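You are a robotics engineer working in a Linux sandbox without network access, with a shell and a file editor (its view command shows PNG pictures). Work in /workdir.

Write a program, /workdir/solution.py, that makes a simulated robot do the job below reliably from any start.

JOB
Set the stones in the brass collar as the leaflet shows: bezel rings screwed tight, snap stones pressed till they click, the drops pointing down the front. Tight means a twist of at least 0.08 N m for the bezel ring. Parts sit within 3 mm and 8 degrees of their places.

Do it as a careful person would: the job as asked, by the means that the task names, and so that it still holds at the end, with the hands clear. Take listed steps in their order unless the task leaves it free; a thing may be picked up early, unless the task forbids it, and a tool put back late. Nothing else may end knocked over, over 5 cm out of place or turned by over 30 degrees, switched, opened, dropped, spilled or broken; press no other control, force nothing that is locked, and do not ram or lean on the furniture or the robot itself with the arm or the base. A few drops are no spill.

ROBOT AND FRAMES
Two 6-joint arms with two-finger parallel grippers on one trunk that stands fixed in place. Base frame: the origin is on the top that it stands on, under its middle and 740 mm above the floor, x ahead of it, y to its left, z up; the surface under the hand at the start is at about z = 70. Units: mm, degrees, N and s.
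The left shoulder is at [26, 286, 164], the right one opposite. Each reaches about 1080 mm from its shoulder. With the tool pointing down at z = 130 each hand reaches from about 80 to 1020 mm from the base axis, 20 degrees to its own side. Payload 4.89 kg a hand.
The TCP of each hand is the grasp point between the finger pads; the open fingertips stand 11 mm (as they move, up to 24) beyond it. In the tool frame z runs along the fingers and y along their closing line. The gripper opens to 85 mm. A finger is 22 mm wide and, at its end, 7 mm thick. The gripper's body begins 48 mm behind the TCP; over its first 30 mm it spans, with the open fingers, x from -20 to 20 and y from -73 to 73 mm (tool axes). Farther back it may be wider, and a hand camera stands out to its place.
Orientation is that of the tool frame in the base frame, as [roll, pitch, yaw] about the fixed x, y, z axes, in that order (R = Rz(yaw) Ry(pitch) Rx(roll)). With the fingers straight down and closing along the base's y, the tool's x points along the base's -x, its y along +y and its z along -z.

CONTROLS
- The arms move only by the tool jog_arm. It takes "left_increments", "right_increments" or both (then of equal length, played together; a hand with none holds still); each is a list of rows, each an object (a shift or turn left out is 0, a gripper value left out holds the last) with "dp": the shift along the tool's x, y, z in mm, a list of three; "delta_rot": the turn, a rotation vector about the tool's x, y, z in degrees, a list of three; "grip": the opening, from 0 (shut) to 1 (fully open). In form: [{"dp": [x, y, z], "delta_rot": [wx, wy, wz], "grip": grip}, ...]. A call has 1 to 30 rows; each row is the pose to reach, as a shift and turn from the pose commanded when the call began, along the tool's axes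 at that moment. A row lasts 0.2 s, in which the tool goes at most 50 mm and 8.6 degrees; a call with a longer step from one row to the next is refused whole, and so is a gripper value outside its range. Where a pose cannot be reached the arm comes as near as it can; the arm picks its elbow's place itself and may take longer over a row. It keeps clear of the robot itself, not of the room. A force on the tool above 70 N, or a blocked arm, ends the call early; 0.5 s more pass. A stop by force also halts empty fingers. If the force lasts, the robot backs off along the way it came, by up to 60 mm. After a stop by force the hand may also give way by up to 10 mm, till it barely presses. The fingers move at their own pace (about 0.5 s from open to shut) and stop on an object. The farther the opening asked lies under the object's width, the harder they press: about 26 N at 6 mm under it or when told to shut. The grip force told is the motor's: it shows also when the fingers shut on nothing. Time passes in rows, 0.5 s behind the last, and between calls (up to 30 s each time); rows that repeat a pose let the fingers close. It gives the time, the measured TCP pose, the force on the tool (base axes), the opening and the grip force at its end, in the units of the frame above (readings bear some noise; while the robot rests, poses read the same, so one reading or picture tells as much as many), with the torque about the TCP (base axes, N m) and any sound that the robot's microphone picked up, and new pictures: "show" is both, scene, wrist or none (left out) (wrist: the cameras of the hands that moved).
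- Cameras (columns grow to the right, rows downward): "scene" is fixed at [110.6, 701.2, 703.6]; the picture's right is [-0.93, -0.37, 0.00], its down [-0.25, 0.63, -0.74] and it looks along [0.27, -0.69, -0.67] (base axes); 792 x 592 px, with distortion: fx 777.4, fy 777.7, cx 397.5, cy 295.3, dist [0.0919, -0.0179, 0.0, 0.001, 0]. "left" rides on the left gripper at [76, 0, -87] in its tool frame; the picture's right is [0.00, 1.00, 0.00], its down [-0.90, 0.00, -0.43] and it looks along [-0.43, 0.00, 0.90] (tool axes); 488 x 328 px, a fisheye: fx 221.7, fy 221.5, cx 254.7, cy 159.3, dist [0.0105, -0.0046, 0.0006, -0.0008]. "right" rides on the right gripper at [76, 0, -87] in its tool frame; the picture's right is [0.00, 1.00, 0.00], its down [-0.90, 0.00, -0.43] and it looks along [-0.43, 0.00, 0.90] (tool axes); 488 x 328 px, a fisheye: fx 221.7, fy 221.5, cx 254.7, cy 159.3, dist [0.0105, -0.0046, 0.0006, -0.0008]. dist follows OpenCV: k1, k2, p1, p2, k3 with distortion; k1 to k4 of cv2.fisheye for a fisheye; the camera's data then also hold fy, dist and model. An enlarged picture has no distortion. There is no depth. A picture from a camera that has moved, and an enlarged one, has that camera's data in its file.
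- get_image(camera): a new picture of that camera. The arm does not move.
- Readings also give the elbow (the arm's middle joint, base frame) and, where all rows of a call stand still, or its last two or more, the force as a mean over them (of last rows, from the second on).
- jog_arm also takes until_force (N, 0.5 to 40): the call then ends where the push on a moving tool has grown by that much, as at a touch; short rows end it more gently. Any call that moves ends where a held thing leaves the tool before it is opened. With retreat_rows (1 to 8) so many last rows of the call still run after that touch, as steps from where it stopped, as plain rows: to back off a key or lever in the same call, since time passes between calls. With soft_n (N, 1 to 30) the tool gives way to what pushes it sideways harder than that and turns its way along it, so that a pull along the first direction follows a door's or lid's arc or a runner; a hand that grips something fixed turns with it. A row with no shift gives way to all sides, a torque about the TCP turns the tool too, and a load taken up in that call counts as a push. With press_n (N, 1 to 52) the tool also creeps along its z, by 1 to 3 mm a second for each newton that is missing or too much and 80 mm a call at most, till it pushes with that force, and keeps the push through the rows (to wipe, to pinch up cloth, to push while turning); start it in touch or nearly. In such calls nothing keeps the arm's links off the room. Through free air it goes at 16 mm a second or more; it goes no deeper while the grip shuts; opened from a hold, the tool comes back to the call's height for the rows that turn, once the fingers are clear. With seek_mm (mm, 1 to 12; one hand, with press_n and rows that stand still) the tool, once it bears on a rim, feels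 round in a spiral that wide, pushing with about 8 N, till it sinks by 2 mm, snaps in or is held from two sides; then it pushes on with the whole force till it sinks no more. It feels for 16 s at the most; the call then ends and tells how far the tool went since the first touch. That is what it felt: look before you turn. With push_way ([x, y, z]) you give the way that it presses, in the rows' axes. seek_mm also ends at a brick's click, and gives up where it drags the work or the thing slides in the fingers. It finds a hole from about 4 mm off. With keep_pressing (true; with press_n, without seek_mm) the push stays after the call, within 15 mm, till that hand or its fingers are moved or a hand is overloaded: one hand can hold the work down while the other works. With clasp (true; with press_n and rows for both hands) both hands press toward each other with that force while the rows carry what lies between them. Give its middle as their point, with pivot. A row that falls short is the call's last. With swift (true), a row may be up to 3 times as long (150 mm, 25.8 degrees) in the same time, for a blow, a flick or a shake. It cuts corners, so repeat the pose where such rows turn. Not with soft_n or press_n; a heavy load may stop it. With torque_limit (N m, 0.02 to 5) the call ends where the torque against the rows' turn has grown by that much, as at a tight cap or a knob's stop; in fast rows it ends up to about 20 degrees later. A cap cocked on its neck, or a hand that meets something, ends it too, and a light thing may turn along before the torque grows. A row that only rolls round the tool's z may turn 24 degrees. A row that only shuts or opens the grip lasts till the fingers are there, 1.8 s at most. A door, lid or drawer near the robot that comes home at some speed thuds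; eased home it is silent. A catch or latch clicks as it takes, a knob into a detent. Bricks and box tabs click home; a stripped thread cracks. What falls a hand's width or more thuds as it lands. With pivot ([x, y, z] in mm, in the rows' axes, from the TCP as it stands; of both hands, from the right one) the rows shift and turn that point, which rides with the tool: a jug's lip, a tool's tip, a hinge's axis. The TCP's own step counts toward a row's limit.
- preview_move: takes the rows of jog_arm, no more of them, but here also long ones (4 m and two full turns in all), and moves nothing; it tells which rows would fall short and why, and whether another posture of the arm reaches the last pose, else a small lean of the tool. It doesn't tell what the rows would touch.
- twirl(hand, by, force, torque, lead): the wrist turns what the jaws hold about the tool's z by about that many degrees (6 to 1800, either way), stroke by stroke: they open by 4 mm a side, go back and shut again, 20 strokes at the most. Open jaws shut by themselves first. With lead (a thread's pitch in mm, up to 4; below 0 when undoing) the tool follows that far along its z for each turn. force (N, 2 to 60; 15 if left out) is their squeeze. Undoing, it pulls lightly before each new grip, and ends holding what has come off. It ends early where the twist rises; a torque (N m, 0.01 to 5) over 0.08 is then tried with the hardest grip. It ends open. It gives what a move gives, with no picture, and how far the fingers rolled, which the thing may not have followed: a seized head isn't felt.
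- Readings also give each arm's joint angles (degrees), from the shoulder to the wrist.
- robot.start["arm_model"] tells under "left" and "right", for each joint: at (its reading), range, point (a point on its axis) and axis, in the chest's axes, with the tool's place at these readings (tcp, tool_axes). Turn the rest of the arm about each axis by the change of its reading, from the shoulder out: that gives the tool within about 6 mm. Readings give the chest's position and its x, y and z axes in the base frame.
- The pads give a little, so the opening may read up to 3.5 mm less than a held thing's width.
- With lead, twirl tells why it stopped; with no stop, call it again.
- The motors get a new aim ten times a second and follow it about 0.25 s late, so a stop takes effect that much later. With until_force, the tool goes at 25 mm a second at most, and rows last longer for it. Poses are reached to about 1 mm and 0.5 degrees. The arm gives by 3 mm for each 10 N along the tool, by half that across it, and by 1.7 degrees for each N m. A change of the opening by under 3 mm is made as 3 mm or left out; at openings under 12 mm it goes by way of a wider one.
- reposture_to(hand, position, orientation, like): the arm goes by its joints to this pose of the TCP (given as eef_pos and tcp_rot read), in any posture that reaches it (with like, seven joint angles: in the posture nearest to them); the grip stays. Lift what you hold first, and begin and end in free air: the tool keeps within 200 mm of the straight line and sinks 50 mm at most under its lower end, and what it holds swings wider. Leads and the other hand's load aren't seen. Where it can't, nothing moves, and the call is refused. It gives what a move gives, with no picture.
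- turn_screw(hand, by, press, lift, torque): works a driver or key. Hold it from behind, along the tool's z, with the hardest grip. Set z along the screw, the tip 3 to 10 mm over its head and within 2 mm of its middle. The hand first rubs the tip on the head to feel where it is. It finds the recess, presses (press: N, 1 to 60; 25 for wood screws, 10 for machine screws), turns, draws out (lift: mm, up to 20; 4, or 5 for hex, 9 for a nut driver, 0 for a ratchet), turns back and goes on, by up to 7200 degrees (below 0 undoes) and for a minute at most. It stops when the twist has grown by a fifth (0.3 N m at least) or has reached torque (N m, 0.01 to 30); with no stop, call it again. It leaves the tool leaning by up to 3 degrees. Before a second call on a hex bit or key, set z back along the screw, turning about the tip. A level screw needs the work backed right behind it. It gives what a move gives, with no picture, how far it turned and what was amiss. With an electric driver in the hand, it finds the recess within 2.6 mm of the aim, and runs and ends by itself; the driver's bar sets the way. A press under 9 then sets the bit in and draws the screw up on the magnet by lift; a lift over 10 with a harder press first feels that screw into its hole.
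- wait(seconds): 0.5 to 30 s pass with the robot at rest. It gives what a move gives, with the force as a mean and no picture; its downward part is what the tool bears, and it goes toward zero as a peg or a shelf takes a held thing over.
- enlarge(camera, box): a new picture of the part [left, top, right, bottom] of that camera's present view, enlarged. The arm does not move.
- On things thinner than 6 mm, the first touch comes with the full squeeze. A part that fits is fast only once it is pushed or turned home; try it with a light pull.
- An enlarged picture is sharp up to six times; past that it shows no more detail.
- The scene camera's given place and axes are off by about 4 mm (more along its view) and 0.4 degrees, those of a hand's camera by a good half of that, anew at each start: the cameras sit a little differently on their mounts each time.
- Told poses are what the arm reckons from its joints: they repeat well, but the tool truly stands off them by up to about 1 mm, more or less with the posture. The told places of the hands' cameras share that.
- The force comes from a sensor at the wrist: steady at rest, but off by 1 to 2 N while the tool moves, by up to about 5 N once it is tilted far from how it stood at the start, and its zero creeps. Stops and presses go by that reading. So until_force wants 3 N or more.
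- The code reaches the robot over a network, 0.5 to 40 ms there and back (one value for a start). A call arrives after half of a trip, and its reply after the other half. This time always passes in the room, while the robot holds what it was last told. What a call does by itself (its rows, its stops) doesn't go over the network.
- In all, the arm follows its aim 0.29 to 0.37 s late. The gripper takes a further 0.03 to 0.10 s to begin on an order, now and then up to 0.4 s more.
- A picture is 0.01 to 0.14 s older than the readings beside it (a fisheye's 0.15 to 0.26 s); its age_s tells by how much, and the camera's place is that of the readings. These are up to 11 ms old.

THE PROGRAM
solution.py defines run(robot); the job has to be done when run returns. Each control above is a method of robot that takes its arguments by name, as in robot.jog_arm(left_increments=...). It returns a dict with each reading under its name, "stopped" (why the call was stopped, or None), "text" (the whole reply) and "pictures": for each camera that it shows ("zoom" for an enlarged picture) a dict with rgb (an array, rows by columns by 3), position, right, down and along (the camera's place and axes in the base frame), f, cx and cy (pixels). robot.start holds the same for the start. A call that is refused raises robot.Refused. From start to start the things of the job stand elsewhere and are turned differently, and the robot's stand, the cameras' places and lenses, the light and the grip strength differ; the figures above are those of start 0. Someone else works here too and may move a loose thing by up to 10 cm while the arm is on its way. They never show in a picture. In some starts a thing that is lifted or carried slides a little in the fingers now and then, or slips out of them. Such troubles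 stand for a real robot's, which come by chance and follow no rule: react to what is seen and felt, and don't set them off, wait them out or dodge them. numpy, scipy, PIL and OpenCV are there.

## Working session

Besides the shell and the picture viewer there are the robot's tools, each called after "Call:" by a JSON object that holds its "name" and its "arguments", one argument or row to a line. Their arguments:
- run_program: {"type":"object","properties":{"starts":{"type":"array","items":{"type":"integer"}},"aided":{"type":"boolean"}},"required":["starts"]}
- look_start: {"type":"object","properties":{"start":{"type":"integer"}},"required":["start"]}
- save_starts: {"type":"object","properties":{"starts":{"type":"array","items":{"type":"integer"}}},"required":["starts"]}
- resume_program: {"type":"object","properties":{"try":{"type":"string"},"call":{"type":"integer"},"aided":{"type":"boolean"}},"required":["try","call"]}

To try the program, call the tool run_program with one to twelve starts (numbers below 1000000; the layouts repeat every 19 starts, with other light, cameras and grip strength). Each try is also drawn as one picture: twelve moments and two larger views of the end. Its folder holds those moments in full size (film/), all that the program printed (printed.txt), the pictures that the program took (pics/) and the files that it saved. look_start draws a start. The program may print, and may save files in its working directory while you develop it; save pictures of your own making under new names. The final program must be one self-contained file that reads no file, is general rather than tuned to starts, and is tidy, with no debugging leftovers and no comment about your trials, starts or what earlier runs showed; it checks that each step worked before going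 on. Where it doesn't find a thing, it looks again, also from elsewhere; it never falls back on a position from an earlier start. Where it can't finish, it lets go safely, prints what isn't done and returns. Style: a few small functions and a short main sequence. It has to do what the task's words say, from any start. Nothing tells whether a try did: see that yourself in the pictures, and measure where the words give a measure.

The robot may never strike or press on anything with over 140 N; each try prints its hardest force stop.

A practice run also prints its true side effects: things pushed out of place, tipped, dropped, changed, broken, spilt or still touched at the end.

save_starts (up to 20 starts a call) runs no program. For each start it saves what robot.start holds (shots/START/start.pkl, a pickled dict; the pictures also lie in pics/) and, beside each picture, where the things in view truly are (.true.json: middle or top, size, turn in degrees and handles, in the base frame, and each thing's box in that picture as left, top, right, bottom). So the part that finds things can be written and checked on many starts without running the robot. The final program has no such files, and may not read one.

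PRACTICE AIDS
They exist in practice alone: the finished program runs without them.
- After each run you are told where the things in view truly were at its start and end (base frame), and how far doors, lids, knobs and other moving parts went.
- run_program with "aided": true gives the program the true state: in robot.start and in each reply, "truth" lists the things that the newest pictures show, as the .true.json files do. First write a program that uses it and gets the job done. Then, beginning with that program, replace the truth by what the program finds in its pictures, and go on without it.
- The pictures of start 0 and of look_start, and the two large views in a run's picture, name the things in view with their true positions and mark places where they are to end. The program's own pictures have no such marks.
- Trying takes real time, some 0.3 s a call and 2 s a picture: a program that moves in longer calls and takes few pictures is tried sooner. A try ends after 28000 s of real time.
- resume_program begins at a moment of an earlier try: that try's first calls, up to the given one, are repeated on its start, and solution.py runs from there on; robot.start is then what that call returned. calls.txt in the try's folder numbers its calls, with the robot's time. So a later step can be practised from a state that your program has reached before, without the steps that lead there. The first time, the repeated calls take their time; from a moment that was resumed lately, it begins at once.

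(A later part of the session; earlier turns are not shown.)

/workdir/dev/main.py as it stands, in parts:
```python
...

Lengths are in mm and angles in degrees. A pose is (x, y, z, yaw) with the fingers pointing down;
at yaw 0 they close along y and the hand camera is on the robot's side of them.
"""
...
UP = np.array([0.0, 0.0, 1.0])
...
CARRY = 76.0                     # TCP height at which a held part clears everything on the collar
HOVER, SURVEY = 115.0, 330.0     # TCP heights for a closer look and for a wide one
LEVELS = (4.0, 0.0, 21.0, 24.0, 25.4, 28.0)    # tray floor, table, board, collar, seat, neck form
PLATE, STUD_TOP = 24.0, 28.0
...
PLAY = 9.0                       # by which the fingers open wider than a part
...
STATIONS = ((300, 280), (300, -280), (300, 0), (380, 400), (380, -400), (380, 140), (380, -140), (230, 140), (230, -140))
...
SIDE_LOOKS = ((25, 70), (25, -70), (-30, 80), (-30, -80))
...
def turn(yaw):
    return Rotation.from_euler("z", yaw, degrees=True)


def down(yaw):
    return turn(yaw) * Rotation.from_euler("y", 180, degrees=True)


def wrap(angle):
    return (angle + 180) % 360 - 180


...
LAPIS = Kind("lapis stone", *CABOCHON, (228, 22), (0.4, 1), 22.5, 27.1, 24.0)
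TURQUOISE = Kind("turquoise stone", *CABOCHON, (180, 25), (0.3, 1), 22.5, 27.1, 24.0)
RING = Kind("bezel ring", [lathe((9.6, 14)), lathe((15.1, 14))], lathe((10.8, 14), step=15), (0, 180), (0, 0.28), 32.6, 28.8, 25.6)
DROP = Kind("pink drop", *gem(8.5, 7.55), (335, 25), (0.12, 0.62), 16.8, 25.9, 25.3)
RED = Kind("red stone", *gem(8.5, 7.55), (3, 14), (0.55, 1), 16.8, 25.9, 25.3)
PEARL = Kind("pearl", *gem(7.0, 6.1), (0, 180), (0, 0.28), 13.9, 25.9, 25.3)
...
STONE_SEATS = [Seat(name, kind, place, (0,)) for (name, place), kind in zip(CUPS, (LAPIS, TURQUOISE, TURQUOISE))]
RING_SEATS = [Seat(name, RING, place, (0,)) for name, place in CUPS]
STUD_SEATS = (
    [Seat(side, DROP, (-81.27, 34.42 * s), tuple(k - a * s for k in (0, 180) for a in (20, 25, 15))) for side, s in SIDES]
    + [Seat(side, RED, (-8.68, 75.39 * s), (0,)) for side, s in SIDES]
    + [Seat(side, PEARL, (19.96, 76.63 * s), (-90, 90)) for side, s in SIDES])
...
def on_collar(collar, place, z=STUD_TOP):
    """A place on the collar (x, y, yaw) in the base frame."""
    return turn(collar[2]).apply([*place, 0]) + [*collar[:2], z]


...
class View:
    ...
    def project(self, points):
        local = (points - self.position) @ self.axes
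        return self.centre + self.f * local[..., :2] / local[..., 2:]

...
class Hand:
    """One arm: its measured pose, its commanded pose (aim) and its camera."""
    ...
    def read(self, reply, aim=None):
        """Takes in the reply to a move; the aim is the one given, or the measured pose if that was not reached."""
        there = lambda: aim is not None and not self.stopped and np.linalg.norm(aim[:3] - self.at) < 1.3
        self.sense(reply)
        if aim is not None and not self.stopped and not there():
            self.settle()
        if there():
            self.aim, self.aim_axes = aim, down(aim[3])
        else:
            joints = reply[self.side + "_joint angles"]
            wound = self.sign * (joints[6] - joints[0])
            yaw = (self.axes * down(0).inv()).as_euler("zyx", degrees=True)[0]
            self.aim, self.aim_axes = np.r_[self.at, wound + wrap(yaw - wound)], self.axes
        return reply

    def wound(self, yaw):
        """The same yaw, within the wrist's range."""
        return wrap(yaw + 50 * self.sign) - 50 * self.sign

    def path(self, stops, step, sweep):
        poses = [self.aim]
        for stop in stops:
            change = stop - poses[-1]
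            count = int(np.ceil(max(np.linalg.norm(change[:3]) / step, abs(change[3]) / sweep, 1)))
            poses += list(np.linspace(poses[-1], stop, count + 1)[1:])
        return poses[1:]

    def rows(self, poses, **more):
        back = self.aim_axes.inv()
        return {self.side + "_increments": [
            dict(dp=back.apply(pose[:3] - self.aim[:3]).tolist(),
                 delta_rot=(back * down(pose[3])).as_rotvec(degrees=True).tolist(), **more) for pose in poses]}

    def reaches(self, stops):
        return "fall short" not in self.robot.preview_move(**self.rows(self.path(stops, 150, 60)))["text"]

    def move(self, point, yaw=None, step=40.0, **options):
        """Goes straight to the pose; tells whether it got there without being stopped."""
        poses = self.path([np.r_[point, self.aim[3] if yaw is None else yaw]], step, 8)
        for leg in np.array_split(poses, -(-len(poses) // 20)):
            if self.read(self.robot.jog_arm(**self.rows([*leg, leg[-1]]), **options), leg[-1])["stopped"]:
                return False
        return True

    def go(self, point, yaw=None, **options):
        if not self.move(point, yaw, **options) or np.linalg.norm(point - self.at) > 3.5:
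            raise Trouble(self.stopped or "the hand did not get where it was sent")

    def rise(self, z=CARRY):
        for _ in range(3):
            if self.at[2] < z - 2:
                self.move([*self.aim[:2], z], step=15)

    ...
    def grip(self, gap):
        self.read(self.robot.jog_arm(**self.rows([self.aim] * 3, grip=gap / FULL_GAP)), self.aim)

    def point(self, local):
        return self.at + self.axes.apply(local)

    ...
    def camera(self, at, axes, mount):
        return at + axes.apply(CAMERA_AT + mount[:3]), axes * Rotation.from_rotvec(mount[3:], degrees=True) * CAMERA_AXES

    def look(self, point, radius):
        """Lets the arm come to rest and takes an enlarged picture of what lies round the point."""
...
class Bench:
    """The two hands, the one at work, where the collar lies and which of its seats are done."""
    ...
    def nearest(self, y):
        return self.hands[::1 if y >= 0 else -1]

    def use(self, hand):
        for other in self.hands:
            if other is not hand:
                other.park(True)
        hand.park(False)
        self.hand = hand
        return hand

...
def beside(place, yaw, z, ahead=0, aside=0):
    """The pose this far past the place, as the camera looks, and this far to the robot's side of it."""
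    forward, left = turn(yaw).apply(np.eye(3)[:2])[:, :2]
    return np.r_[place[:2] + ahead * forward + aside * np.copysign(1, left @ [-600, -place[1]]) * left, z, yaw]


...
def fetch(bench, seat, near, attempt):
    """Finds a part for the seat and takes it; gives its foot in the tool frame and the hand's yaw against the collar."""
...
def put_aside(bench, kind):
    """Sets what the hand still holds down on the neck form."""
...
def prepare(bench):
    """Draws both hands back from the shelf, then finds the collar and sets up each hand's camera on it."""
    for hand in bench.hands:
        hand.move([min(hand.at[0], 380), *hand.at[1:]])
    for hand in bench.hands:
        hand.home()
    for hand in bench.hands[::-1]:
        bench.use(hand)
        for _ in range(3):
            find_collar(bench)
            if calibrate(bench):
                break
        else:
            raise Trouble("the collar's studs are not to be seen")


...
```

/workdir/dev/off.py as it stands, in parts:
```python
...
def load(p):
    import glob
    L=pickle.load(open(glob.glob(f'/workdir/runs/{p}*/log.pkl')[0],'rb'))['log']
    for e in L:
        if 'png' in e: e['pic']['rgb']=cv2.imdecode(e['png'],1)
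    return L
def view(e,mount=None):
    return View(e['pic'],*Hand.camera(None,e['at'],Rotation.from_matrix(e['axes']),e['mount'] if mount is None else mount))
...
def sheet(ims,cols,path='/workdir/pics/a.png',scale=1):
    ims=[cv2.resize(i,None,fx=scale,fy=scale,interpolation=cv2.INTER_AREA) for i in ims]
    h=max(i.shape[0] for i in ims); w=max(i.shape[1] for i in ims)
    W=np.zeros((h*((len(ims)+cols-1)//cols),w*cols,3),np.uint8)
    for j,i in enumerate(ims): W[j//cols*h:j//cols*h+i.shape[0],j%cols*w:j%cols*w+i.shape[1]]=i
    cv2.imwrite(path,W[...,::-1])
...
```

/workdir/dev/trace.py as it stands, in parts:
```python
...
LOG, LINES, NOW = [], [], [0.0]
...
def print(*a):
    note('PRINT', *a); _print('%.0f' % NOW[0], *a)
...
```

```bash
cd /workdir; cat > dev/x6.py <<'E'

def _run(robot):
    class S: pass
    h = Hand.__new__(Hand); h.robot, h.side, h.sign = robot, 'left', 1
    h.lens = dict(cx=254.7, cy=159.3, f=221.7, rgb=np.zeros((328, 488, 3))); h.mount = np.zeros(6); h.parked = h.holding = h.clicked = False
    h.read(robot.start)
    p = h.at.copy()
    h.grip(GAP)
    r = robot.wait(seconds=0.5); print(r['left_finger_gap'], r['left_grip_force'])
    ok = h.move([*h.aim[:2], CARRY], step=15)
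    print(ok, h.stopped, h.gap, h.at)
    if ok:
        ok = h.move([300, -100, CARRY], step=25)
        print(ok, h.stopped, h.gap, h.at)
    h.look(np.r_[h.at[:2], 15], 60)
GAP = 20
E
cat dev/main.py dev/trace.py dev/x6.py > solution.py
```

```text
(no output)
```

Call:
{"name": "resume_program", "arguments": {
  "try": "022_start140",
  "call": 93
}}

```text
start 140: the program ran to its end; ended at 122 s after 7 calls; force stops 0; side effects: collar stone1 is still touched; picture: runs/027_start140/film.png
truly, at the start (base frame, mm): turquoise stone middle [319.0, 171.0, 12.0], turned -109.0 degrees; lapis stone middle [404.0, 248.0, 12.0], turned -109.0 degrees; turquoise stone middle [335.0, 218.0, 12.0], turned -109.0 degrees; bezel ring middle [458.0, 234.0, 11.0], turned -109.0 degrees; bezel ring middle [440.0, 182.0, 11.0], turned -109.0 degrees; bezel ring middle [422.0, 130.0, 11.0], turned -109.0 degrees; pink drop snap stone middle [214.0, -247.0, 10.0], turned -85.0 degrees; pink drop snap stone middle [218.0, -297.0, 10.0], turned -85.0 degrees; red snap stone middle [225.0, -347.0, 10.0], turned -85.0 degrees; red snap stone middle [302.0, -240.0, 10.0], turned -85.0 degrees; pearl snap stone middle [306.0, -290.0, 10.0], turned -85.0 degrees; pearl snap stone middle [310.0, -340.0, 10.0], turned -85.0 degrees; leaflet middle [635.0, -46.0, 203.0], turned -90.0 degrees; stone tray middle [387.0, 200.0, 5.0], turned -109.0 degrees; amethyst stone middle [371.0, 153.0, 12.0], turned -109.0 degrees; jade stone middle [352.0, 266.0, 12.0], turned -109.0 degrees
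truly, at the end (base frame, mm): turquoise stone middle [319.0, 171.0, 12.0], turned -109.0 degrees; lapis stone middle [301.0, -99.0, 52.0], turned -110.0 degrees; turquoise stone middle [335.0, 218.0, 12.0], turned -109.0 degrees; bezel ring middle [458.0, 234.0, 11.0], turned -109.0 degrees; bezel ring middle [440.0, 182.0, 11.0], turned -109.0 degrees; bezel ring middle [422.0, 130.0, 11.0], turned -109.0 degrees; pink drop snap stone middle [214.0, -247.0, 10.0], turned -85.0 degrees; pink drop snap stone middle [218.0, -297.0, 10.0], turned -85.0 degrees; red snap stone middle [225.0, -347.0, 10.0], turned -85.0 degrees; red snap stone middle [302.0, -240.0, 10.0], turned -85.0 degrees; pearl snap stone middle [306.0, -290.0, 10.0], turned -85.0 degrees; pearl snap stone middle [310.0, -340.0, 10.0], turned -85.0 degrees; brass collar middle [310.0, -50.0, 25.0], turned -90.0 degrees; setting tray middle [261.0, -294.0, 5.0], turned -85.0 degrees; amethyst stone middle [371.0, 153.0, 12.0], turned -109.0 degrees; stone tray middle [387.0, 200.0, 5.0], turned -109.0 degrees
114 22.3 20.5
116 True  22.1 [403.3 247.9  75.8]
121 True  22.1 [300.8 -99.7  75.4]
sim 121 s, real 11 s, 1 pictures
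```

```bash
cd /workdir; cp dev/main.py dev/main_v3.py; python - <<'E'
s=open('dev/main.py').read()
def rep(a,b,n=1):
    global s
    assert s.count(a)>=1,a
    assert n==0 or s.count(a)==n,(a,s.count(a))
    s=s.replace(a,b)
rep('''A pose is (x, y, z, yaw) with the fingers pointing down;
at yaw 0 they close along y and the hand camera is on the robot's side of them.''','''A pose is (x, y, z, yaw, tilt): at yaw 0 the fingers
close along y with the hand camera on the robot's side of them; at tilt 0 they point down, and a
tilt about their closing line raises the camera.''')
rep('''def down(yaw):
    return turn(yaw) * Rotation.from_euler("y", 180, degrees=True)''','''def down(yaw, tilt=0):
    return Rotation.from_euler("ZY", [yaw, 180 + tilt], degrees=True)''')
rep("aim, down(aim[3])","aim, down(*aim[3:])")
rep('''            yaw = (self.axes * down(0).inv()).as_euler("zyx", degrees=True)[0]
            self.aim, self.aim_axes = np.r_[self.at, wound + wrap(yaw - wound)], self.axes''','''            yaw, tilt, _ = (self.axes * down(0).inv()).as_euler("ZYX", degrees=True)
            self.aim, self.aim_axes = np.r_[self.at, wound + wrap(yaw - wound), 5 * round(tilt / 5)], self.axes''')
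rep("abs(change[3]) / sweep","np.hypot(*change[3:]) / sweep")
rep("back * down(pose[3])","back * down(*pose[3:])")
rep('''    def move(self, point, yaw=None, step=40.0, **options):
        """Goes straight to the pose; tells whether it got there without being stopped."""
        poses = self.path([np.r_[point, self.aim[3] if yaw is None else yaw]], step, 8)''','''    def move(self, point, yaw=None, tilt=0, step=40.0, **options):
        """Goes straight to the pose, with no yaw given as it is turned now; tells whether nothing stopped it."""
        poses = self.path([np.r_[point, self.aim[3:] if yaw is None else (yaw, tilt)]], step, 8)''')
rep('''    def go(self, point, yaw=None, **options):
        if not self.move(point, yaw, **options)''','''    def go(self, point, *angles, **options):
        if not self.move(point, *angles, **options)''')
rep("* left, z, yaw]","* left, z, yaw, 0]")
rep('''    """Draws both hands back from the shelf, then finds the collar and sets up each hand's camera on it."""
    for hand in bench.hands:
        hand.move([min(hand.at[0], 380), *hand.at[1:]])''','''    """Brings both hands back over the leaflet, then finds the collar and sets up each hand's camera on it."""
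    for hand in bench.hands:
        hand.rise(OVER_LEAFLET)
        hand.move([min(hand.at[0], 380), *hand.at[1:]])''')
rep('''LEVELS = (4.0''','''OVER_LEAFLET = 420.0
LEVELS = (4.0''')
open('dev/main.py','w').write(s)
E
cat > dev/x7.py <<'E'

import random
def truth(robot, hand):
    r = robot.get_image(camera=hand.side)
    return r['truth']
def _run(robot):
    rnd = random.Random(int(robot.start['left_eef_pos'][0] * 10))
    b = Bench(robot)
    prepare(b)
    names = {LAPIS: 'lapis', TURQUOISE: 'turquoise', RING: 'bezel', DROP: 'pink', RED: 'red', PEARL: 'pearl'}
    first = True
    for seat in (STONE_SEATS[0], STONE_SEATS[1], RING_SEATS[0], STONE_SEATS[2], RING_SEATS[1], RING_SEATS[2], STUD_SEATS[2], STUD_SEATS[4], STUD_SEATS[0], STUD_SEATS[3], STUD_SEATS[5], STUD_SEATS[1]):
        kind = seat.kind
        try:
            fetch(b, seat, (300, -280 if seat in STUD_SEATS else 280), 0)
            hand = b.hand
            src = hand.at.copy(); dst = on_collar(b.collar, seat.place)
            p = src + rnd.uniform(0.2, 1.1) * (dst - src); p[2] = 66
            tilt = rnd.choice((45, 60, 60))
            hand.move(p + 40 * UP, hand.sign * rnd.uniform(60, 130), tilt)
            if first:
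                first = False
                pic = robot.get_image(camera='scene')['pictures']['scene']
                q = np.array([pic['right'], pic['down'], pic['along']]) @ (hand.point([0, 0, -70]) - pic['position'])
                u, v = pic['cx'] + pic['f'] * q[0] / q[2], pic['cy'] + pic['f'] * q[1] / q[2]
                robot.enlarge(camera='scene', box=[int(max(u - 130, 0)), int(max(v - 130, 0)), int(min(u + 130, 790)), int(min(v + 130, 590))])
            hand.move(p + rnd.uniform(0, 10) * UP)
            hand.grip(kind.width + 15); hand.holding = False
            robot.wait(seconds=2)
            hand.move(p + 60 * UP); hand.move(p + 60 * UP, 0)
            st = min(STATIONS[:3], key=lambda s: np.hypot(*(s - p[:2])))
            hand.move((*st, SURVEY), 0)
            hand.look(np.array([*st, 4.0]), 200)
            T = [t for t in truth(robot, hand) if t['name'].startswith(names[kind])]
            LOG[-1].update(tag='wide', truth=truth(robot, hand))
            if not T: print('lost', kind.name); continue
            t = min(T, key=lambda t: np.hypot(*(np.array(t['centre'][:2]) - p[:2])))
            print(kind.name, p, tilt, t)
            rough = np.array([*t['centre'][:2], 4.0])
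            hand = b.use(b.nearest(rough[1])[0])
            hand.grip(kind.width + PLAY)
            for yaw in (0,):
                for j, pose in enumerate([beside(rough, yaw, HOVER, *SIDE_LOOKS[0]), beside(rough, yaw, HOVER, *SIDE_LOOKS[1]), beside(rough, yaw, CARRY), beside(rough, hand.wound(-150 * hand.sign), HOVER)]):
                    if not hand.reaches([pose]): continue
                    hand.move(pose[:3], pose[3])
                    hand.look(rough + 14 * UP, 42)
                    LOG[-1].update(tag='fallen', kind=kind.name, rough=rough, j=j, truth=t)
        except Trouble as e:
            print(kind.name, e); put_aside(b, kind)
E
cat dev/main.py dev/trace.py dev/x7.py > solution.py; python -c "import solution"
```

```text
(no output)
```

Call:
{"name": "run_program", "arguments": {
  "starts": [163,144,140,159],
  "aided": true
}}

```text
start 163: the program ran to its end; ended at 952 s after 798 calls; force stops 0; side effects: none; picture: runs/028_start163/film.png
truly, at the start (base frame, mm): turquoise stone middle [152.0, 134.0, 12.0], turned -103.0 degrees; lapis stone middle [228.0, 219.0, 12.0], turned -103.0 degrees; turquoise stone middle [164.0, 183.0, 12.0], turned -103.0 degrees; bezel ring middle [284.0, 211.0, 11.0], turned -103.0 degrees; bezel ring middle [272.0, 158.0, 11.0], turned -103.0 degrees; bezel ring middle [259.0, 104.0, 11.0], turned -103.0 degrees; pink drop snap stone middle [218.0, -319.0, 10.0], turned -102.0 degrees; pink drop snap stone middle [208.0, -367.0, 10.0], turned -102.0 degrees; red snap stone middle [201.0, -417.0, 10.0], turned -102.0 degrees; red snap stone middle [305.0, -337.0, 10.0], turned -102.0 degrees; pearl snap stone middle [295.0, -386.0, 10.0], turned -102.0 degrees; pearl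 snap stone middle [284.0, -435.0, 10.0], turned -102.0 degrees; leaflet middle [542.0, -100.0, 203.0], turned -90.0 degrees; leaflet middle [773.0, -100.0, 203.0], turned 90.0 degrees; setting tray middle [251.0, -377.0, 5.0], turned -102.0 degrees
truly, at the end (base frame, mm): turquoise stone middle [134.0, -80.0, 31.0], turned 151.0 degrees; lapis stone middle [194.0, -39.0, 31.0], turned -104.0 degrees; turquoise stone middle [167.0, -95.0, 34.0], turned -25.0 degrees; bezel ring middle [212.0, 51.0, 15.0], turned -5.0 degrees; bezel ring middle [159.0, -59.0, 33.0], turned -45.0 degrees; bezel ring middle [187.0, -132.0, 33.0], turned -13.0 degrees; pink drop snap stone middle [161.0, -275.0, 5.0], turned -46.0 degrees; pink drop snap stone middle [8.0, -73.0, 7.0], turned 154.0 degrees; red snap stone middle [201.0, -417.0, 10.0], turned -102.0 degrees; red snap stone middle [177.0, -219.0, 28.0], turned 80.0 degrees; pearl snap stone middle [258.0, -172.0, 28.0], turned 5.0 degrees; pearl snap stone middle [256.0, -276.0, 6.0], turned 51.0 degrees; brass collar middle [210.0, -100.0, 25.0], turned -90.0 degrees; amethyst stone middle [206.0, 121.0, 12.0], turned -103.0 degrees; stone tray middle [217.0, 170.0, 5.0], turned -103.0 degrees; jade stone middle [175.0, 231.0, 12.0], turned -103.0 degrees
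145 lapis stone [166.7  -35.49  66.  ] 60 {'name': 'lapis stone', 'centre': [194.0, -39.0, 31.0], 'size': [23.0, 23.0, 15.0], 'yaw': -104.0, 'tilt': 174, 'foot_top_z': [22.0, 41.0]}
224 turquoise stone [167.66 -53.36  66.  ] 60 {'name': 'turquoise stone', 'centre': [167.0, -94.0, 34.0], 'size': [23.0, 23.0, 15.0], 'yaw': -23.0, 'tilt': 16, 'foot_top_z': [23.0, 46.0]}
299 bezel ring [218.54  60.95  66.  ] 60 {'name': 'bezel ring', 'centre': [212.0, 51.0, 15.0], 'size': [33.0, 33.0, 14.0], 'yaw': -5.0, 'tilt': 40, 'foot_top_z': [-1.0, 32.0]}
362 turquoise stone [162.78 -67.3   66.  ] 45 {'name': 'turquoise stone', 'centre': [167.0, -95.0, 34.0], 'size': [23.0, 23.0, 15.0], 'yaw': -25.0, 'tilt': 16, 'foot_top_z': [23.0, 46.0]}
437 bezel ring [167.78 -42.53  66.  ] 45 {'name': 'bezel ring', 'centre': [159.0, -59.0, 33.0], 'size': [33.0, 33.0, 14.0], 'yaw': -45.0, 'tilt': 9, 'foot_top_z': [23.0, 43.0]}
514 bezel ring [188.24 -96.82  66.  ] 60 {'name': 'bezel ring', 'centre': [187.0, -132.0, 33.0], 'size': [33.0, 33.0, 14.0], 'yaw': -13.0, 'tilt': 10, 'foot_top_z': [23.0, 44.0]}
577 red stone [ 247.17 -162.31   66.  ] 45 {'name': 'red snap stone', 'centre': [246.0, -146.0, 34.0], 'size': [17.0, 17.0, 12.0], 'yaw': 161.0, 'tilt': 0, 'foot_top_z': [28.0, 40.0]}
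647 pearl [ 254.62 -159.55   66.  ] 60 {'name': 'pearl snap stone', 'centre': [258.0, -172.0, 29.0], 'size': [14.0, 14.0, 12.0], 'yaw': 6.0, 'tilt': 136, 'foot_top_z': [19.0, 39.0]}
726 pink drop [ 183.84 -215.01   66.  ] 60 {'name': 'pink drop snap stone', 'centre': [161.0, -275.0, 5.0], 'size': [17.0, 24.0, 12.0], 'yaw': -46.0, 'tilt': 162, 'foot_top_z': [-4.0, 15.0]}
778 red stone [ 212.14 -168.12   66.  ] 60 {'name': 'red snap stone', 'centre': [177.0, -219.0, 28.0], 'size': [17.0, 17.0, 12.0], 'yaw': 80.0, 'tilt': 0, 'foot_top_z': [22.0, 34.0]}
843 pearl [ 245.3  -248.48   66.  ] 45 {'name': 'pearl snap stone', 'centre': [256.0, -276.0, 6.0], 'size': [14.0, 14.0, 12.0], 'yaw': 51.0, 'tilt': 0, 'foot_top_z': [0.0, 12.0]}
930 pink drop [ 123.54 -118.56   66.  ] 60 {'name': 'pink drop snap stone', 'centre': [8.0, -73.0, 7.0], 'size': [17.0, 24.0, 12.0], 'yaw': 154.0, 'tilt': 90, 'foot_top_z': [-7.0, 20.0]}
sim 951 s, real 766 s, 119 pictures

start 144: the program ran to its end; ended at 536 s after 454 calls; force stops 0; side effects: collar coral0 is still touched; picture: runs/028_start144/film.png
truly, at the start (base frame, mm): turquoise stone middle [152.0, 134.0, 12.0], turned -103.0 degrees; lapis stone middle [228.0, 219.0, 12.0], turned -103.0 degrees; turquoise stone middle [164.0, 183.0, 12.0], turned -103.0 degrees; bezel ring middle [284.0, 211.0, 11.0], turned -103.0 degrees; bezel ring middle [272.0, 158.0, 11.0], turned -103.0 degrees; bezel ring middle [259.0, 104.0, 11.0], turned -103.0 degrees; pink drop snap stone middle [218.0, -319.0, 10.0], turned -102.0 degrees; pink drop snap stone middle [208.0, -367.0, 10.0], turned -102.0 degrees; red snap stone middle [201.0, -417.0, 10.0], turned -102.0 degrees; red snap stone middle [305.0, -337.0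, 10.0], turned -102.0 degrees; pearl snap stone middle [295.0, -386.0, 10.0], turned -102.0 degrees; pearl snap stone middle [284.0, -435.0, 10.0], turned -102.0 degrees; leaflet middle [542.0, -100.0, 203.0], turned -90.0 degrees; leaflet middle [773.0, -100.0, 203.0], turned 90.0 degrees; amethyst stone middle [206.0, 121.0, 12.0], turned -103.0 degrees; brass collar middle [210.0, -100.0, 25.0], turned -90.0 degrees
truly, at the end (base frame, mm): turquoise stone middle [181.0, -212.0, 30.0], turned 3.0 degrees; lapis stone middle [109.0, -137.0, 31.0], turned -102.0 degrees; turquoise stone middle [152.0, 85.0, 8.0], turned -8.0 degrees; bezel ring middle [154.0, -77.0, 33.0], turned -44.0 degrees; bezel ring middle [222.0, 49.0, 15.0], turned 37.0 degrees; bezel ring middle [161.0, -193.0, 30.0], turned -23.0 degrees; pink drop snap stone middle [218.0, -319.0, 10.0], turned -102.0 degrees; pink drop snap stone middle [208.0, -367.0, 10.0], turned -102.0 degrees; red snap stone middle [203.0, -406.0, 58.0], turned -88.0 degrees; red snap stone middle [264.0, -381.0, 10.0], turned -112.0 degrees; pearl snap stone middle [295.0, -386.0, 10.0], turned -102.0 degrees; pearl snap stone middle [284.0, -435.0, 10.0], turned -102.0 degrees; setting tray middle [251.0, -377.0, 5.0], turned -102.0 degrees; brass collar middle [210.0, -100.0, 25.0], turned -90.0 degrees
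131 lapis stone [163.17 -44.85  66.  ] 60 {'name': 'lapis stone', 'centre': [109.0, -137.0, 31.0], 'size': [23.0, 23.0, 15.0], 'yaw': -102.0, 'tilt': 8, 'foot_top_z': [21.0, 41.0]}
206 turquoise stone [165.43  98.21  66.  ] 60 {'name': 'turquoise stone', 'centre': [152.0, 85.0, 8.0], 'size': [23.0, 23.0, 15.0], 'yaw': -8.0, 'tilt': 0, 'foot_top_z': [0.0, 15.0]}
262 bezel ring [168.25 -56.7   66.  ] 45 {'name': 'bezel ring', 'centre': [154.0, -77.0, 33.0], 'size': [33.0, 33.0, 14.0], 'yaw': -44.0, 'tilt': 8, 'foot_top_z': [23.0, 43.0]}
338 turquoise stone [ 169.11 -182.63   66.  ] 60 {'name': 'turquoise stone', 'centre': [181.0, -212.0, 30.0], 'size': [23.0, 23.0, 15.0], 'yaw': 3.0, 'tilt': 0, 'foot_top_z': [22.0, 37.0]}
410 bezel ring [246.8 108.6  66. ] 60 {'name': 'bezel ring', 'centre': [259.0, 104.0, 11.0], 'size': [33.0, 33.0, 14.0], 'yaw': -103.0, 'tilt': 0, 'foot_top_z': [4.0, 18.0]}
465 bezel ring [ 168.5  -154.35   66.  ] 60 {'name': 'bezel ring', 'centre': [161.0, -193.0, 30.0], 'size': [33.0, 33.0, 14.0], 'yaw': -23.0, 'tilt': 5, 'foot_top_z': [22.0, 38.0]}
535 Traceback (most recent call last):
  File "solution.py", line 780, in run
    _run(robot)
    ~~~~^^^^^^^
  File "solution.py", line 804, in _run
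    hand.move(p + 40 * UP, hand.sign * rnd.uniform(60, 130), tilt)
    ~~~~~~~~~^^^^^^^^^^^^^^^^^^^^^^^^^^^^^^^^^^^^^^^^^^^^^^^^^^^^^
  File "solution.py", line 276, in move
    if self.read(self.robot.jog_arm(**self.rows([*leg, leg[-1]]), **options), leg[-1])["stopped"]:
                 ~~~~~~~~~~~~~~~~~~^^^^^^^^^^^^^^^^^^^^^^^^^^^^^^^^^^^^^^^^^
           ~~~~~~~~~~~~^^
Refused: row 1 steps farther than a row can; nothing moved

sim 535 s, real 438 s, 77 pictures

start 140: the program ran to its end; ended at 867 s after 700 calls; force stops 0; side effects: none; picture: runs/028_start140/film.png
truly, at the start (base frame, mm): turquoise stone middle [319.0, 171.0, 12.0], turned -109.0 degrees; lapis stone middle [404.0, 248.0, 12.0], turned -109.0 degrees; turquoise stone middle [335.0, 218.0, 12.0], turned -109.0 degrees; bezel ring middle [458.0, 234.0, 11.0], turned -109.0 degrees; bezel ring middle [440.0, 182.0, 11.0], turned -109.0 degrees; bezel ring middle [422.0, 130.0, 11.0], turned -109.0 degrees; pink drop snap stone middle [214.0, -247.0, 10.0], turned -85.0 degrees; pink drop snap stone middle [218.0, -297.0, 10.0], turned -85.0 degrees; red snap stone middle [225.0, -347.0, 10.0], turned -85.0 degrees; red snap stone middle [302.0, -240.0, 10.0], turned -85.0 degrees; pearl snap stone middle [306.0, -290.0, 10.0], turned -85.0 degrees; pearl snap stone middle [310.0, -340.0, 10.0], turned -85.0 degrees; leaflet middle [635.0, -46.0, 203.0], turned -90.0 degrees; stone tray middle [387.0, 200.0, 5.0], turned -109.0 degrees; amethyst stone middle [371.0, 153.0, 12.0], turned -109.0 degrees; jade stone middle [352.0, 266.0, 12.0], turned -109.0 degrees
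truly, at the end (base frame, mm): turquoise stone middle [336.0, 39.0, 31.0], turned 81.0 degrees; lapis stone middle [280.0, 137.0, 8.0], turned 122.0 degrees; turquoise stone middle [309.0, 103.0, 7.0], turned -37.0 degrees; bezel ring middle [373.0, 109.0, 13.0], turned -23.0 degrees; bezel ring middle [333.0, 119.0, 12.0], turned 64.0 degrees; bezel ring middle [370.0, 38.0, 29.0], turned -38.0 degrees; pink drop snap stone middle [214.0, -247.0, 10.0], turned -85.0 degrees; pink drop snap stone middle [206.0, -228.0, 11.0], turned -178.0 degrees; red snap stone middle [277.0, -230.0, 12.0], turned -168.0 degrees; red snap stone middle [289.0, 9.0, 30.0], turned -72.0 degrees; pearl snap stone middle [325.0, -197.0, 7.0], turned -20.0 degrees; pearl snap stone middle [244.0, -222.0, 11.0], turned 143.0 degrees; setting tray middle [261.0, -294.0, 5.0], turned -85.0 degrees; brass collar middle [310.0, -50.0, 25.0], turned -90.0 degrees; amethyst stone middle [371.0, 153.0, 12.0], turned -109.0 degrees
133 lapis stone [307.18  60.85  66.  ] 60 {'name': 'lapis stone', 'centre': [280.0, 137.0, 9.0], 'size': [23.0, 23.0, 15.0], 'yaw': 123.0, 'tilt': 149, 'foot_top_z': [-6.0, 23.0]}
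195 turquoise stone [314.72 152.9   66.  ] 45 {'name': 'turquoise stone', 'centre': [319.0, 171.0, 12.0], 'size': [23.0, 23.0, 15.0], 'yaw': -109.0, 'tilt': 0, 'foot_top_z': [4.0, 19.0]}
265 bezel ring [384.18 132.88  66.  ] 60 {'name': 'bezel ring', 'centre': [373.0, 109.0, 13.0], 'size': [33.0, 33.0, 14.0], 'yaw': -23.0, 'tilt': 28, 'foot_top_z': [-1.0, 28.0]}
329 turquoise stone [315.2  76.3  66. ] 60 {'name': 'turquoise stone', 'centre': [310.0, 103.0, 7.0], 'size': [23.0, 23.0, 15.0], 'yaw': -38.0, 'tilt': 174, 'foot_top_z': [-2.0, 17.0]}
387 bezel ring [361.26 101.36  66.  ] 60 {'name': 'bezel ring', 'centre': [373.0, 109.0, 13.0], 'size': [33.0, 33.0, 14.0], 'yaw': -23.0, 'tilt': 28, 'foot_top_z': [-1.0, 28.0]}
445 bezel ring [376.83  60.12  66.  ] 60 {'name': 'bezel ring', 'centre': [370.0, 38.0, 29.0], 'size': [33.0, 33.0, 14.0], 'yaw': -38.0, 'tilt': 0, 'foot_top_z': [22.0, 36.0]}
514 red stone [302.07 -22.24  66.  ] 60 {'name': 'red snap stone', 'centre': [289.0, 9.0, 30.0], 'size': [17.0, 17.0, 12.0], 'yaw': -72.0, 'tilt': 0, 'foot_top_z': [24.0, 36.0]}
594 pearl [ 311.25 -215.53   66.  ] 45 {'name': 'pearl snap stone', 'centre': [325.0, -197.0, 7.0], 'size': [14.0, 14.0, 12.0], 'yaw': -20.0, 'tilt': 111, 'foot_top_z': [-3.0, 17.0]}
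666 pink drop [ 225.79 -158.53   66.  ] 60 {'name': 'pink drop snap stone', 'centre': [206.0, -228.0, 11.0], 'size': [17.0, 24.0, 12.0], 'yaw': -178.0, 'tilt': 90, 'foot_top_z': [-3.0, 24.0]}
745 red stone [ 259.45 -248.44   66.  ] 60 {'name': 'red snap stone', 'centre': [277.0, -230.0, 13.0], 'size': [17.0, 17.0, 12.0], 'yaw': -168.0, 'tilt': 90, 'foot_top_z': [3.0, 22.0]}
817 pearl [ 315.98 -272.79   66.  ] 45 {'name': 'pearl snap stone', 'centre': [325.0, -197.0, 7.0], 'size': [14.0, 14.0, 12.0], 'yaw': -20.0, 'tilt': 112, 'foot_top_z': [-3.0, 17.0]}
864 pink drop stopped in row 11 (left hand): the force on the tool changed by as much as was asked; the commanded pose now lies on the row's line, as far along as the tool got
sim 867 s, real 693 s, 118 pictures

start 159: the program ran to its end; ended at 913 s after 731 calls; force stops 0; side effects: none; picture: runs/028_start159/film.png
truly, at the start (base frame, mm): turquoise stone middle [319.0, 171.0, 12.0], turned -109.0 degrees; lapis stone middle [404.0, 248.0, 12.0], turned -109.0 degrees; turquoise stone middle [335.0, 218.0, 12.0], turned -109.0 degrees; bezel ring middle [458.0, 234.0, 11.0], turned -109.0 degrees; bezel ring middle [440.0, 182.0, 11.0], turned -109.0 degrees; bezel ring middle [422.0, 130.0, 11.0], turned -109.0 degrees; pink drop snap stone middle [214.0, -247.0, 10.0], turned -85.0 degrees; pink drop snap stone middle [218.0, -297.0, 10.0], turned -85.0 degrees; red snap stone middle [225.0, -347.0, 10.0], turned -85.0 degrees; red snap stone middle [302.0, -240.0, 10.0], turned -85.0 degrees; pearl snap stone middle [306.0, -290.0, 10.0], turned -85.0 degrees; pearl snap stone middle [310.0, -340.0, 10.0], turned -85.0 degrees; leaflet middle [635.0, -46.0, 203.0], turned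 -90.0 degrees; amethyst stone middle [371.0, 153.0, 12.0], turned -109.0 degrees; stone tray middle [387.0, 200.0, 5.0], turned -109.0 degrees; jade stone middle [352.0, 266.0, 12.0], turned -109.0 degrees
truly, at the end (base frame, mm): turquoise stone middle [294.0, -153.0, 31.0], turned -7.0 degrees; lapis stone middle [297.0, -6.0, 34.0], turned 17.0 degrees; turquoise stone middle [350.0, 112.0, 8.0], turned -122.0 degrees; bezel ring middle [353.0, 43.0, 30.0], turned 19.0 degrees; bezel ring middle [407.0, 92.0, 21.0], turned 166.0 degrees; bezel ring middle [422.0, 130.0, 11.0], turned -109.0 degrees; pink drop snap stone middle [190.0, -200.0, 6.0], turned 178.0 degrees; pink drop snap stone middle [238.0, -107.0, 30.0], turned 39.0 degrees; red snap stone middle [305.0, -132.0, 33.0], turned 12.0 degrees; red snap stone middle [272.0, 141.0, 6.0], turned -101.0 degrees; pearl snap stone middle [319.0, -194.0, 7.0], turned -175.0 degrees; pearl snap stone middle [328.0, -217.0, 11.0], turned -166.0 degrees; setting tray middle [261.0, -294.0, 5.0], turned -85.0 degrees; brass collar middle [310.0, -50.0, 25.0], turned -90.0 degrees; amethyst stone middle [371.0, 153.0, 12.0], turned -109.0 degrees
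131 lapis stone [280.17  10.48  66.  ] 45 {'name': 'lapis stone', 'centre': [297.0, -6.0, 34.0], 'size': [23.0, 23.0, 15.0], 'yaw': 17.0, 'tilt': 15, 'foot_top_z': [23.0, 45.0]}
208 turquoise stone [312.47 148.57  66.  ] 60 {'name': 'turquoise stone', 'centre': [319.0, 171.0, 12.0], 'size': [23.0, 23.0, 15.0], 'yaw': -109.0, 'tilt': 0, 'foot_top_z': [4.0, 19.0]}
272 bezel ring [331.77  63.08  66.  ] 60 {'name': 'bezel ring', 'centre': [353.0, 43.0, 30.0], 'size': [33.0, 33.0, 14.0], 'yaw': 19.0, 'tilt': 4, 'foot_top_z': [22.0, 38.0]}
333 turquoise stone [ 267.48 -106.04   66.  ] 60 {'name': 'turquoise stone', 'centre': [294.0, -153.0, 31.0], 'size': [23.0, 23.0, 15.0], 'yaw': -7.0, 'tilt': 7, 'foot_top_z': [22.0, 40.0]}
408 bezel ring [371.81 113.48  66.  ] 45 {'name': 'bezel ring', 'centre': [408.0, 92.0, 21.0], 'size': [33.0, 33.0, 14.0], 'yaw': 161.0, 'tilt': 126, 'foot_top_z': [-1.0, 44.0]}
449 bezel ring stopped in row 12 (left hand): the force on the tool changed by as much as was asked; the commanded pose now lies on the row's line, as far along as the tool got
504 red stone [301.96  35.39  66.  ] 60 {'name': 'red snap stone', 'centre': [272.0, 141.0, 6.0], 'size': [17.0, 17.0, 12.0], 'yaw': -101.0, 'tilt': 171, 'foot_top_z': [-1.0, 14.0]}
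586 pearl [ 312.55 -204.38   66.  ] 60 {'name': 'pearl snap stone', 'centre': [319.0, -194.0, 7.0], 'size': [14.0, 14.0, 12.0], 'yaw': -175.0, 'tilt': 90, 'foot_top_z': [-3.0, 17.0]}
658 pink drop [227.58 -81.93  66.  ] 45 {'name': 'pink drop snap stone', 'centre': [238.0, -107.0, 30.0], 'size': [17.0, 24.0, 12.0], 'yaw': 39.0, 'tilt': 0, 'foot_top_z': [24.0, 36.0]}
737 red stone [ 298.1 -135.5   66. ] 45 {'name': 'red snap stone', 'centre': [305.0, -132.0, 33.0], 'size': [17.0, 17.0, 12.0], 'yaw': 12.0, 'tilt': 75, 'foot_top_z': [21.0, 45.0]}
810 pearl [ 319.45 -239.28   66.  ] 45 {'name': 'pearl snap stone', 'centre': [328.0, -217.0, 11.0], 'size': [14.0, 14.0, 12.0], 'yaw': -166.0, 'tilt': 90, 'foot_top_z': [2.0, 21.0]}
885 pink drop [ 221.42 -195.07   66.  ] 60 {'name': 'pink drop snap stone', 'centre': [190.0, -200.0, 6.0], 'size': [17.0, 24.0, 12.0], 'yaw': 178.0, 'tilt': 0, 'foot_top_z': [0.0, 12.0]}
sim 912 s, real 681 s, 117 pictures
```

```bash
cd /workdir; cat > dev/fv.py <<'E'
from off import *
import sys
ims=[]
for run in sys.argv[2:]:
    L=load(run)
    for i,e in enumerate(L):
        if e['tag']=='fallen' and e['j'] in eval(sys.argv[1]) and e['truth']['tilt']>3:
            im=e['pic']['rgb'].copy(); cv2.putText(im,f"{run[-3:]} {i} t={e['truth']['tilt']}",(4,28),0,1,(0,255,0),2); ims.append(im)
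sheet(ims,10,scale=0.4); print(len(ims))
E
python dev/fv.py "(0,2)" 028_start163 028_start144 028_start140 028_start159; ls runs/028_start163/pics | grep -v -E "json" | head -40 | tr '\n' ' '; grep -n "get_image" runs/028_start163/calls.txt | head -3
```

```text
53
000_left.png 000_right.png 000_scene.png 014_zoom.png 018_zoom.png 020_zoom.png 022_zoom.png 025_zoom.png 028_zoom.png 030_zoom.png 034_zoom.png 036_zoom.png 038_zoom.png 042_zoom.png 044_zoom.png 046_zoom.png 057_zoom.png 061_zoom.png 063_zoom.png 065_zoom.png 069_zoom.png 071_zoom.png 073_zoom.png 077_zoom.png 079_zoom.png 081_zoom.png 085_zoom.png 087_zoom.png 089_zoom.png 094_zoom.png 101_zoom.png 105_zoom.png 108_zoom.png 115_zoom.png 118_zoom.png 132_scene.png 133_zoom.png 142_zoom.png 143_left.png 144_left.png 111:111 132.4 s get_image
121:121 145.7 s get_image
122:122 145.7 s get_image
```

View /workdir/pics/a.png

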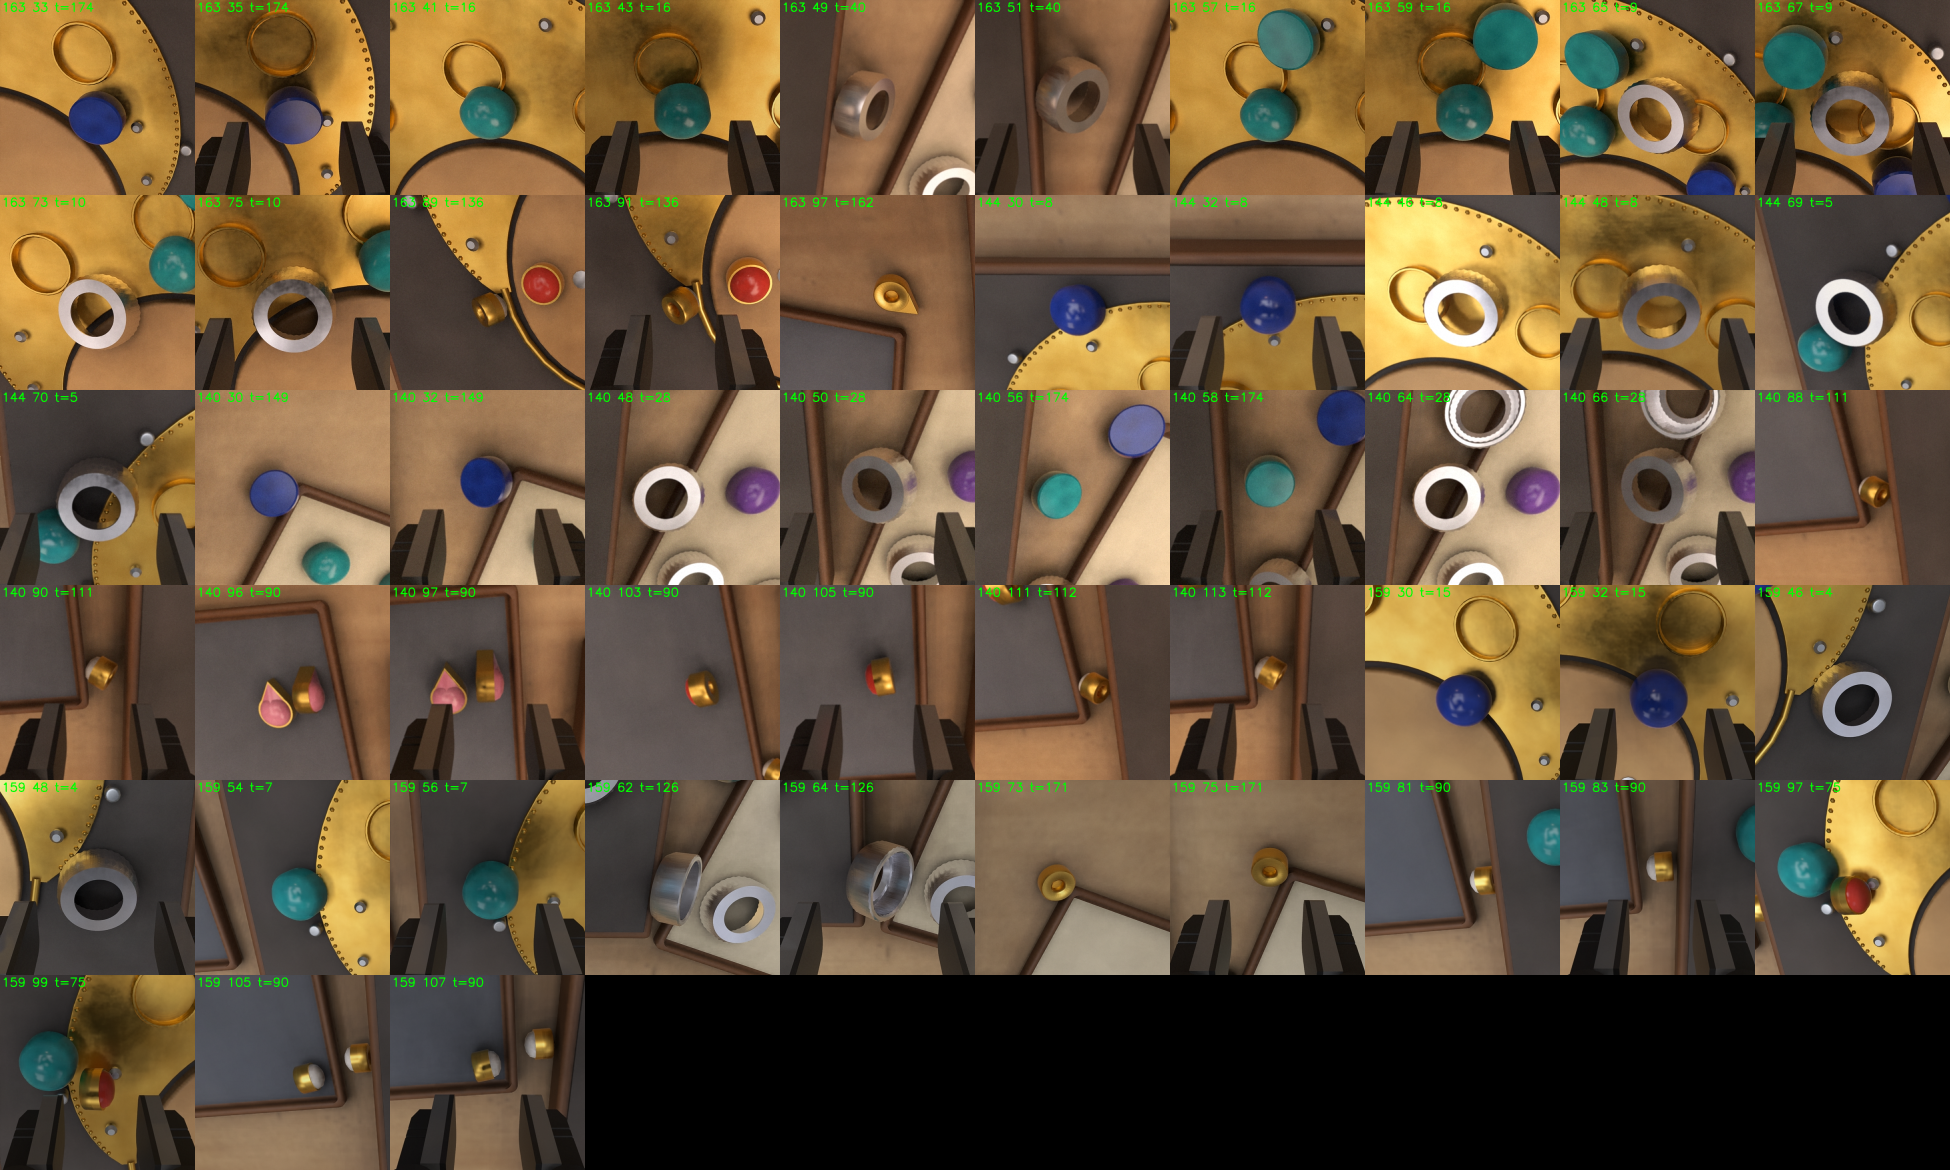

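```bash
cd /workdir; python - <<'E'
import cv2,glob,numpy as np
ims=[]
for r in ('163','144','140','159'):
    s=sorted(glob.glob(f'runs/028_start{r}/pics/*_scene.png'))[1]
    n=int(s.split('/')[-1][:3])
    ims.append(cv2.resize(cv2.imread(f'runs/028_start{r}/pics/{n+1:03d}_zoom.png'),(490,490)))
cv2.imwrite('pics/a.png',np.hstack(ims))
E
```

```text
(no output)
```

View /workdir/pics/a.png

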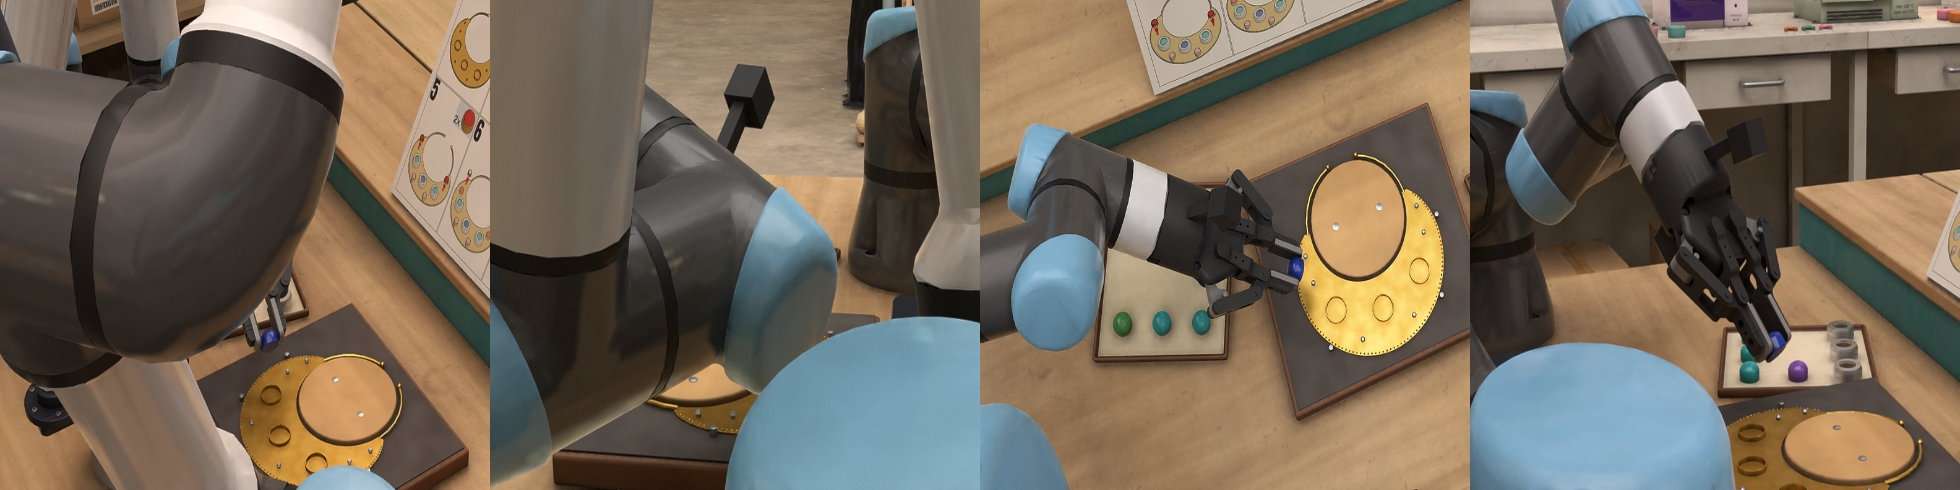

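```bash
cd /workdir; cat > dev/fv2.py <<'E'
from off import *
import sys
ims=[]
for run,i in eval(sys.argv[1]):
    e=load(f'028_start{run}')[i]
    im=e['pic']['rgb']; v=view(e); u,w=v.project(np.array(e['truth']['centre'],float)).astype(int)
    im=cv2.getRectSubPix(im,(170,170),(float(u),float(w))); ims.append(cv2.resize(im,None,fx=2.2,fy=2.2,interpolation=cv2.INTER_CUBIC))
sheet(ims,5)
E
python dev/fv2.py "[(159,62),(159,63),(159,64),(159,65),(163,49),(159,81),(159,83),(159,73),(159,75),(140,105),(163,33),(163,34),(163,35),(163,36),(140,30)]"
```

```text
(no output)
```

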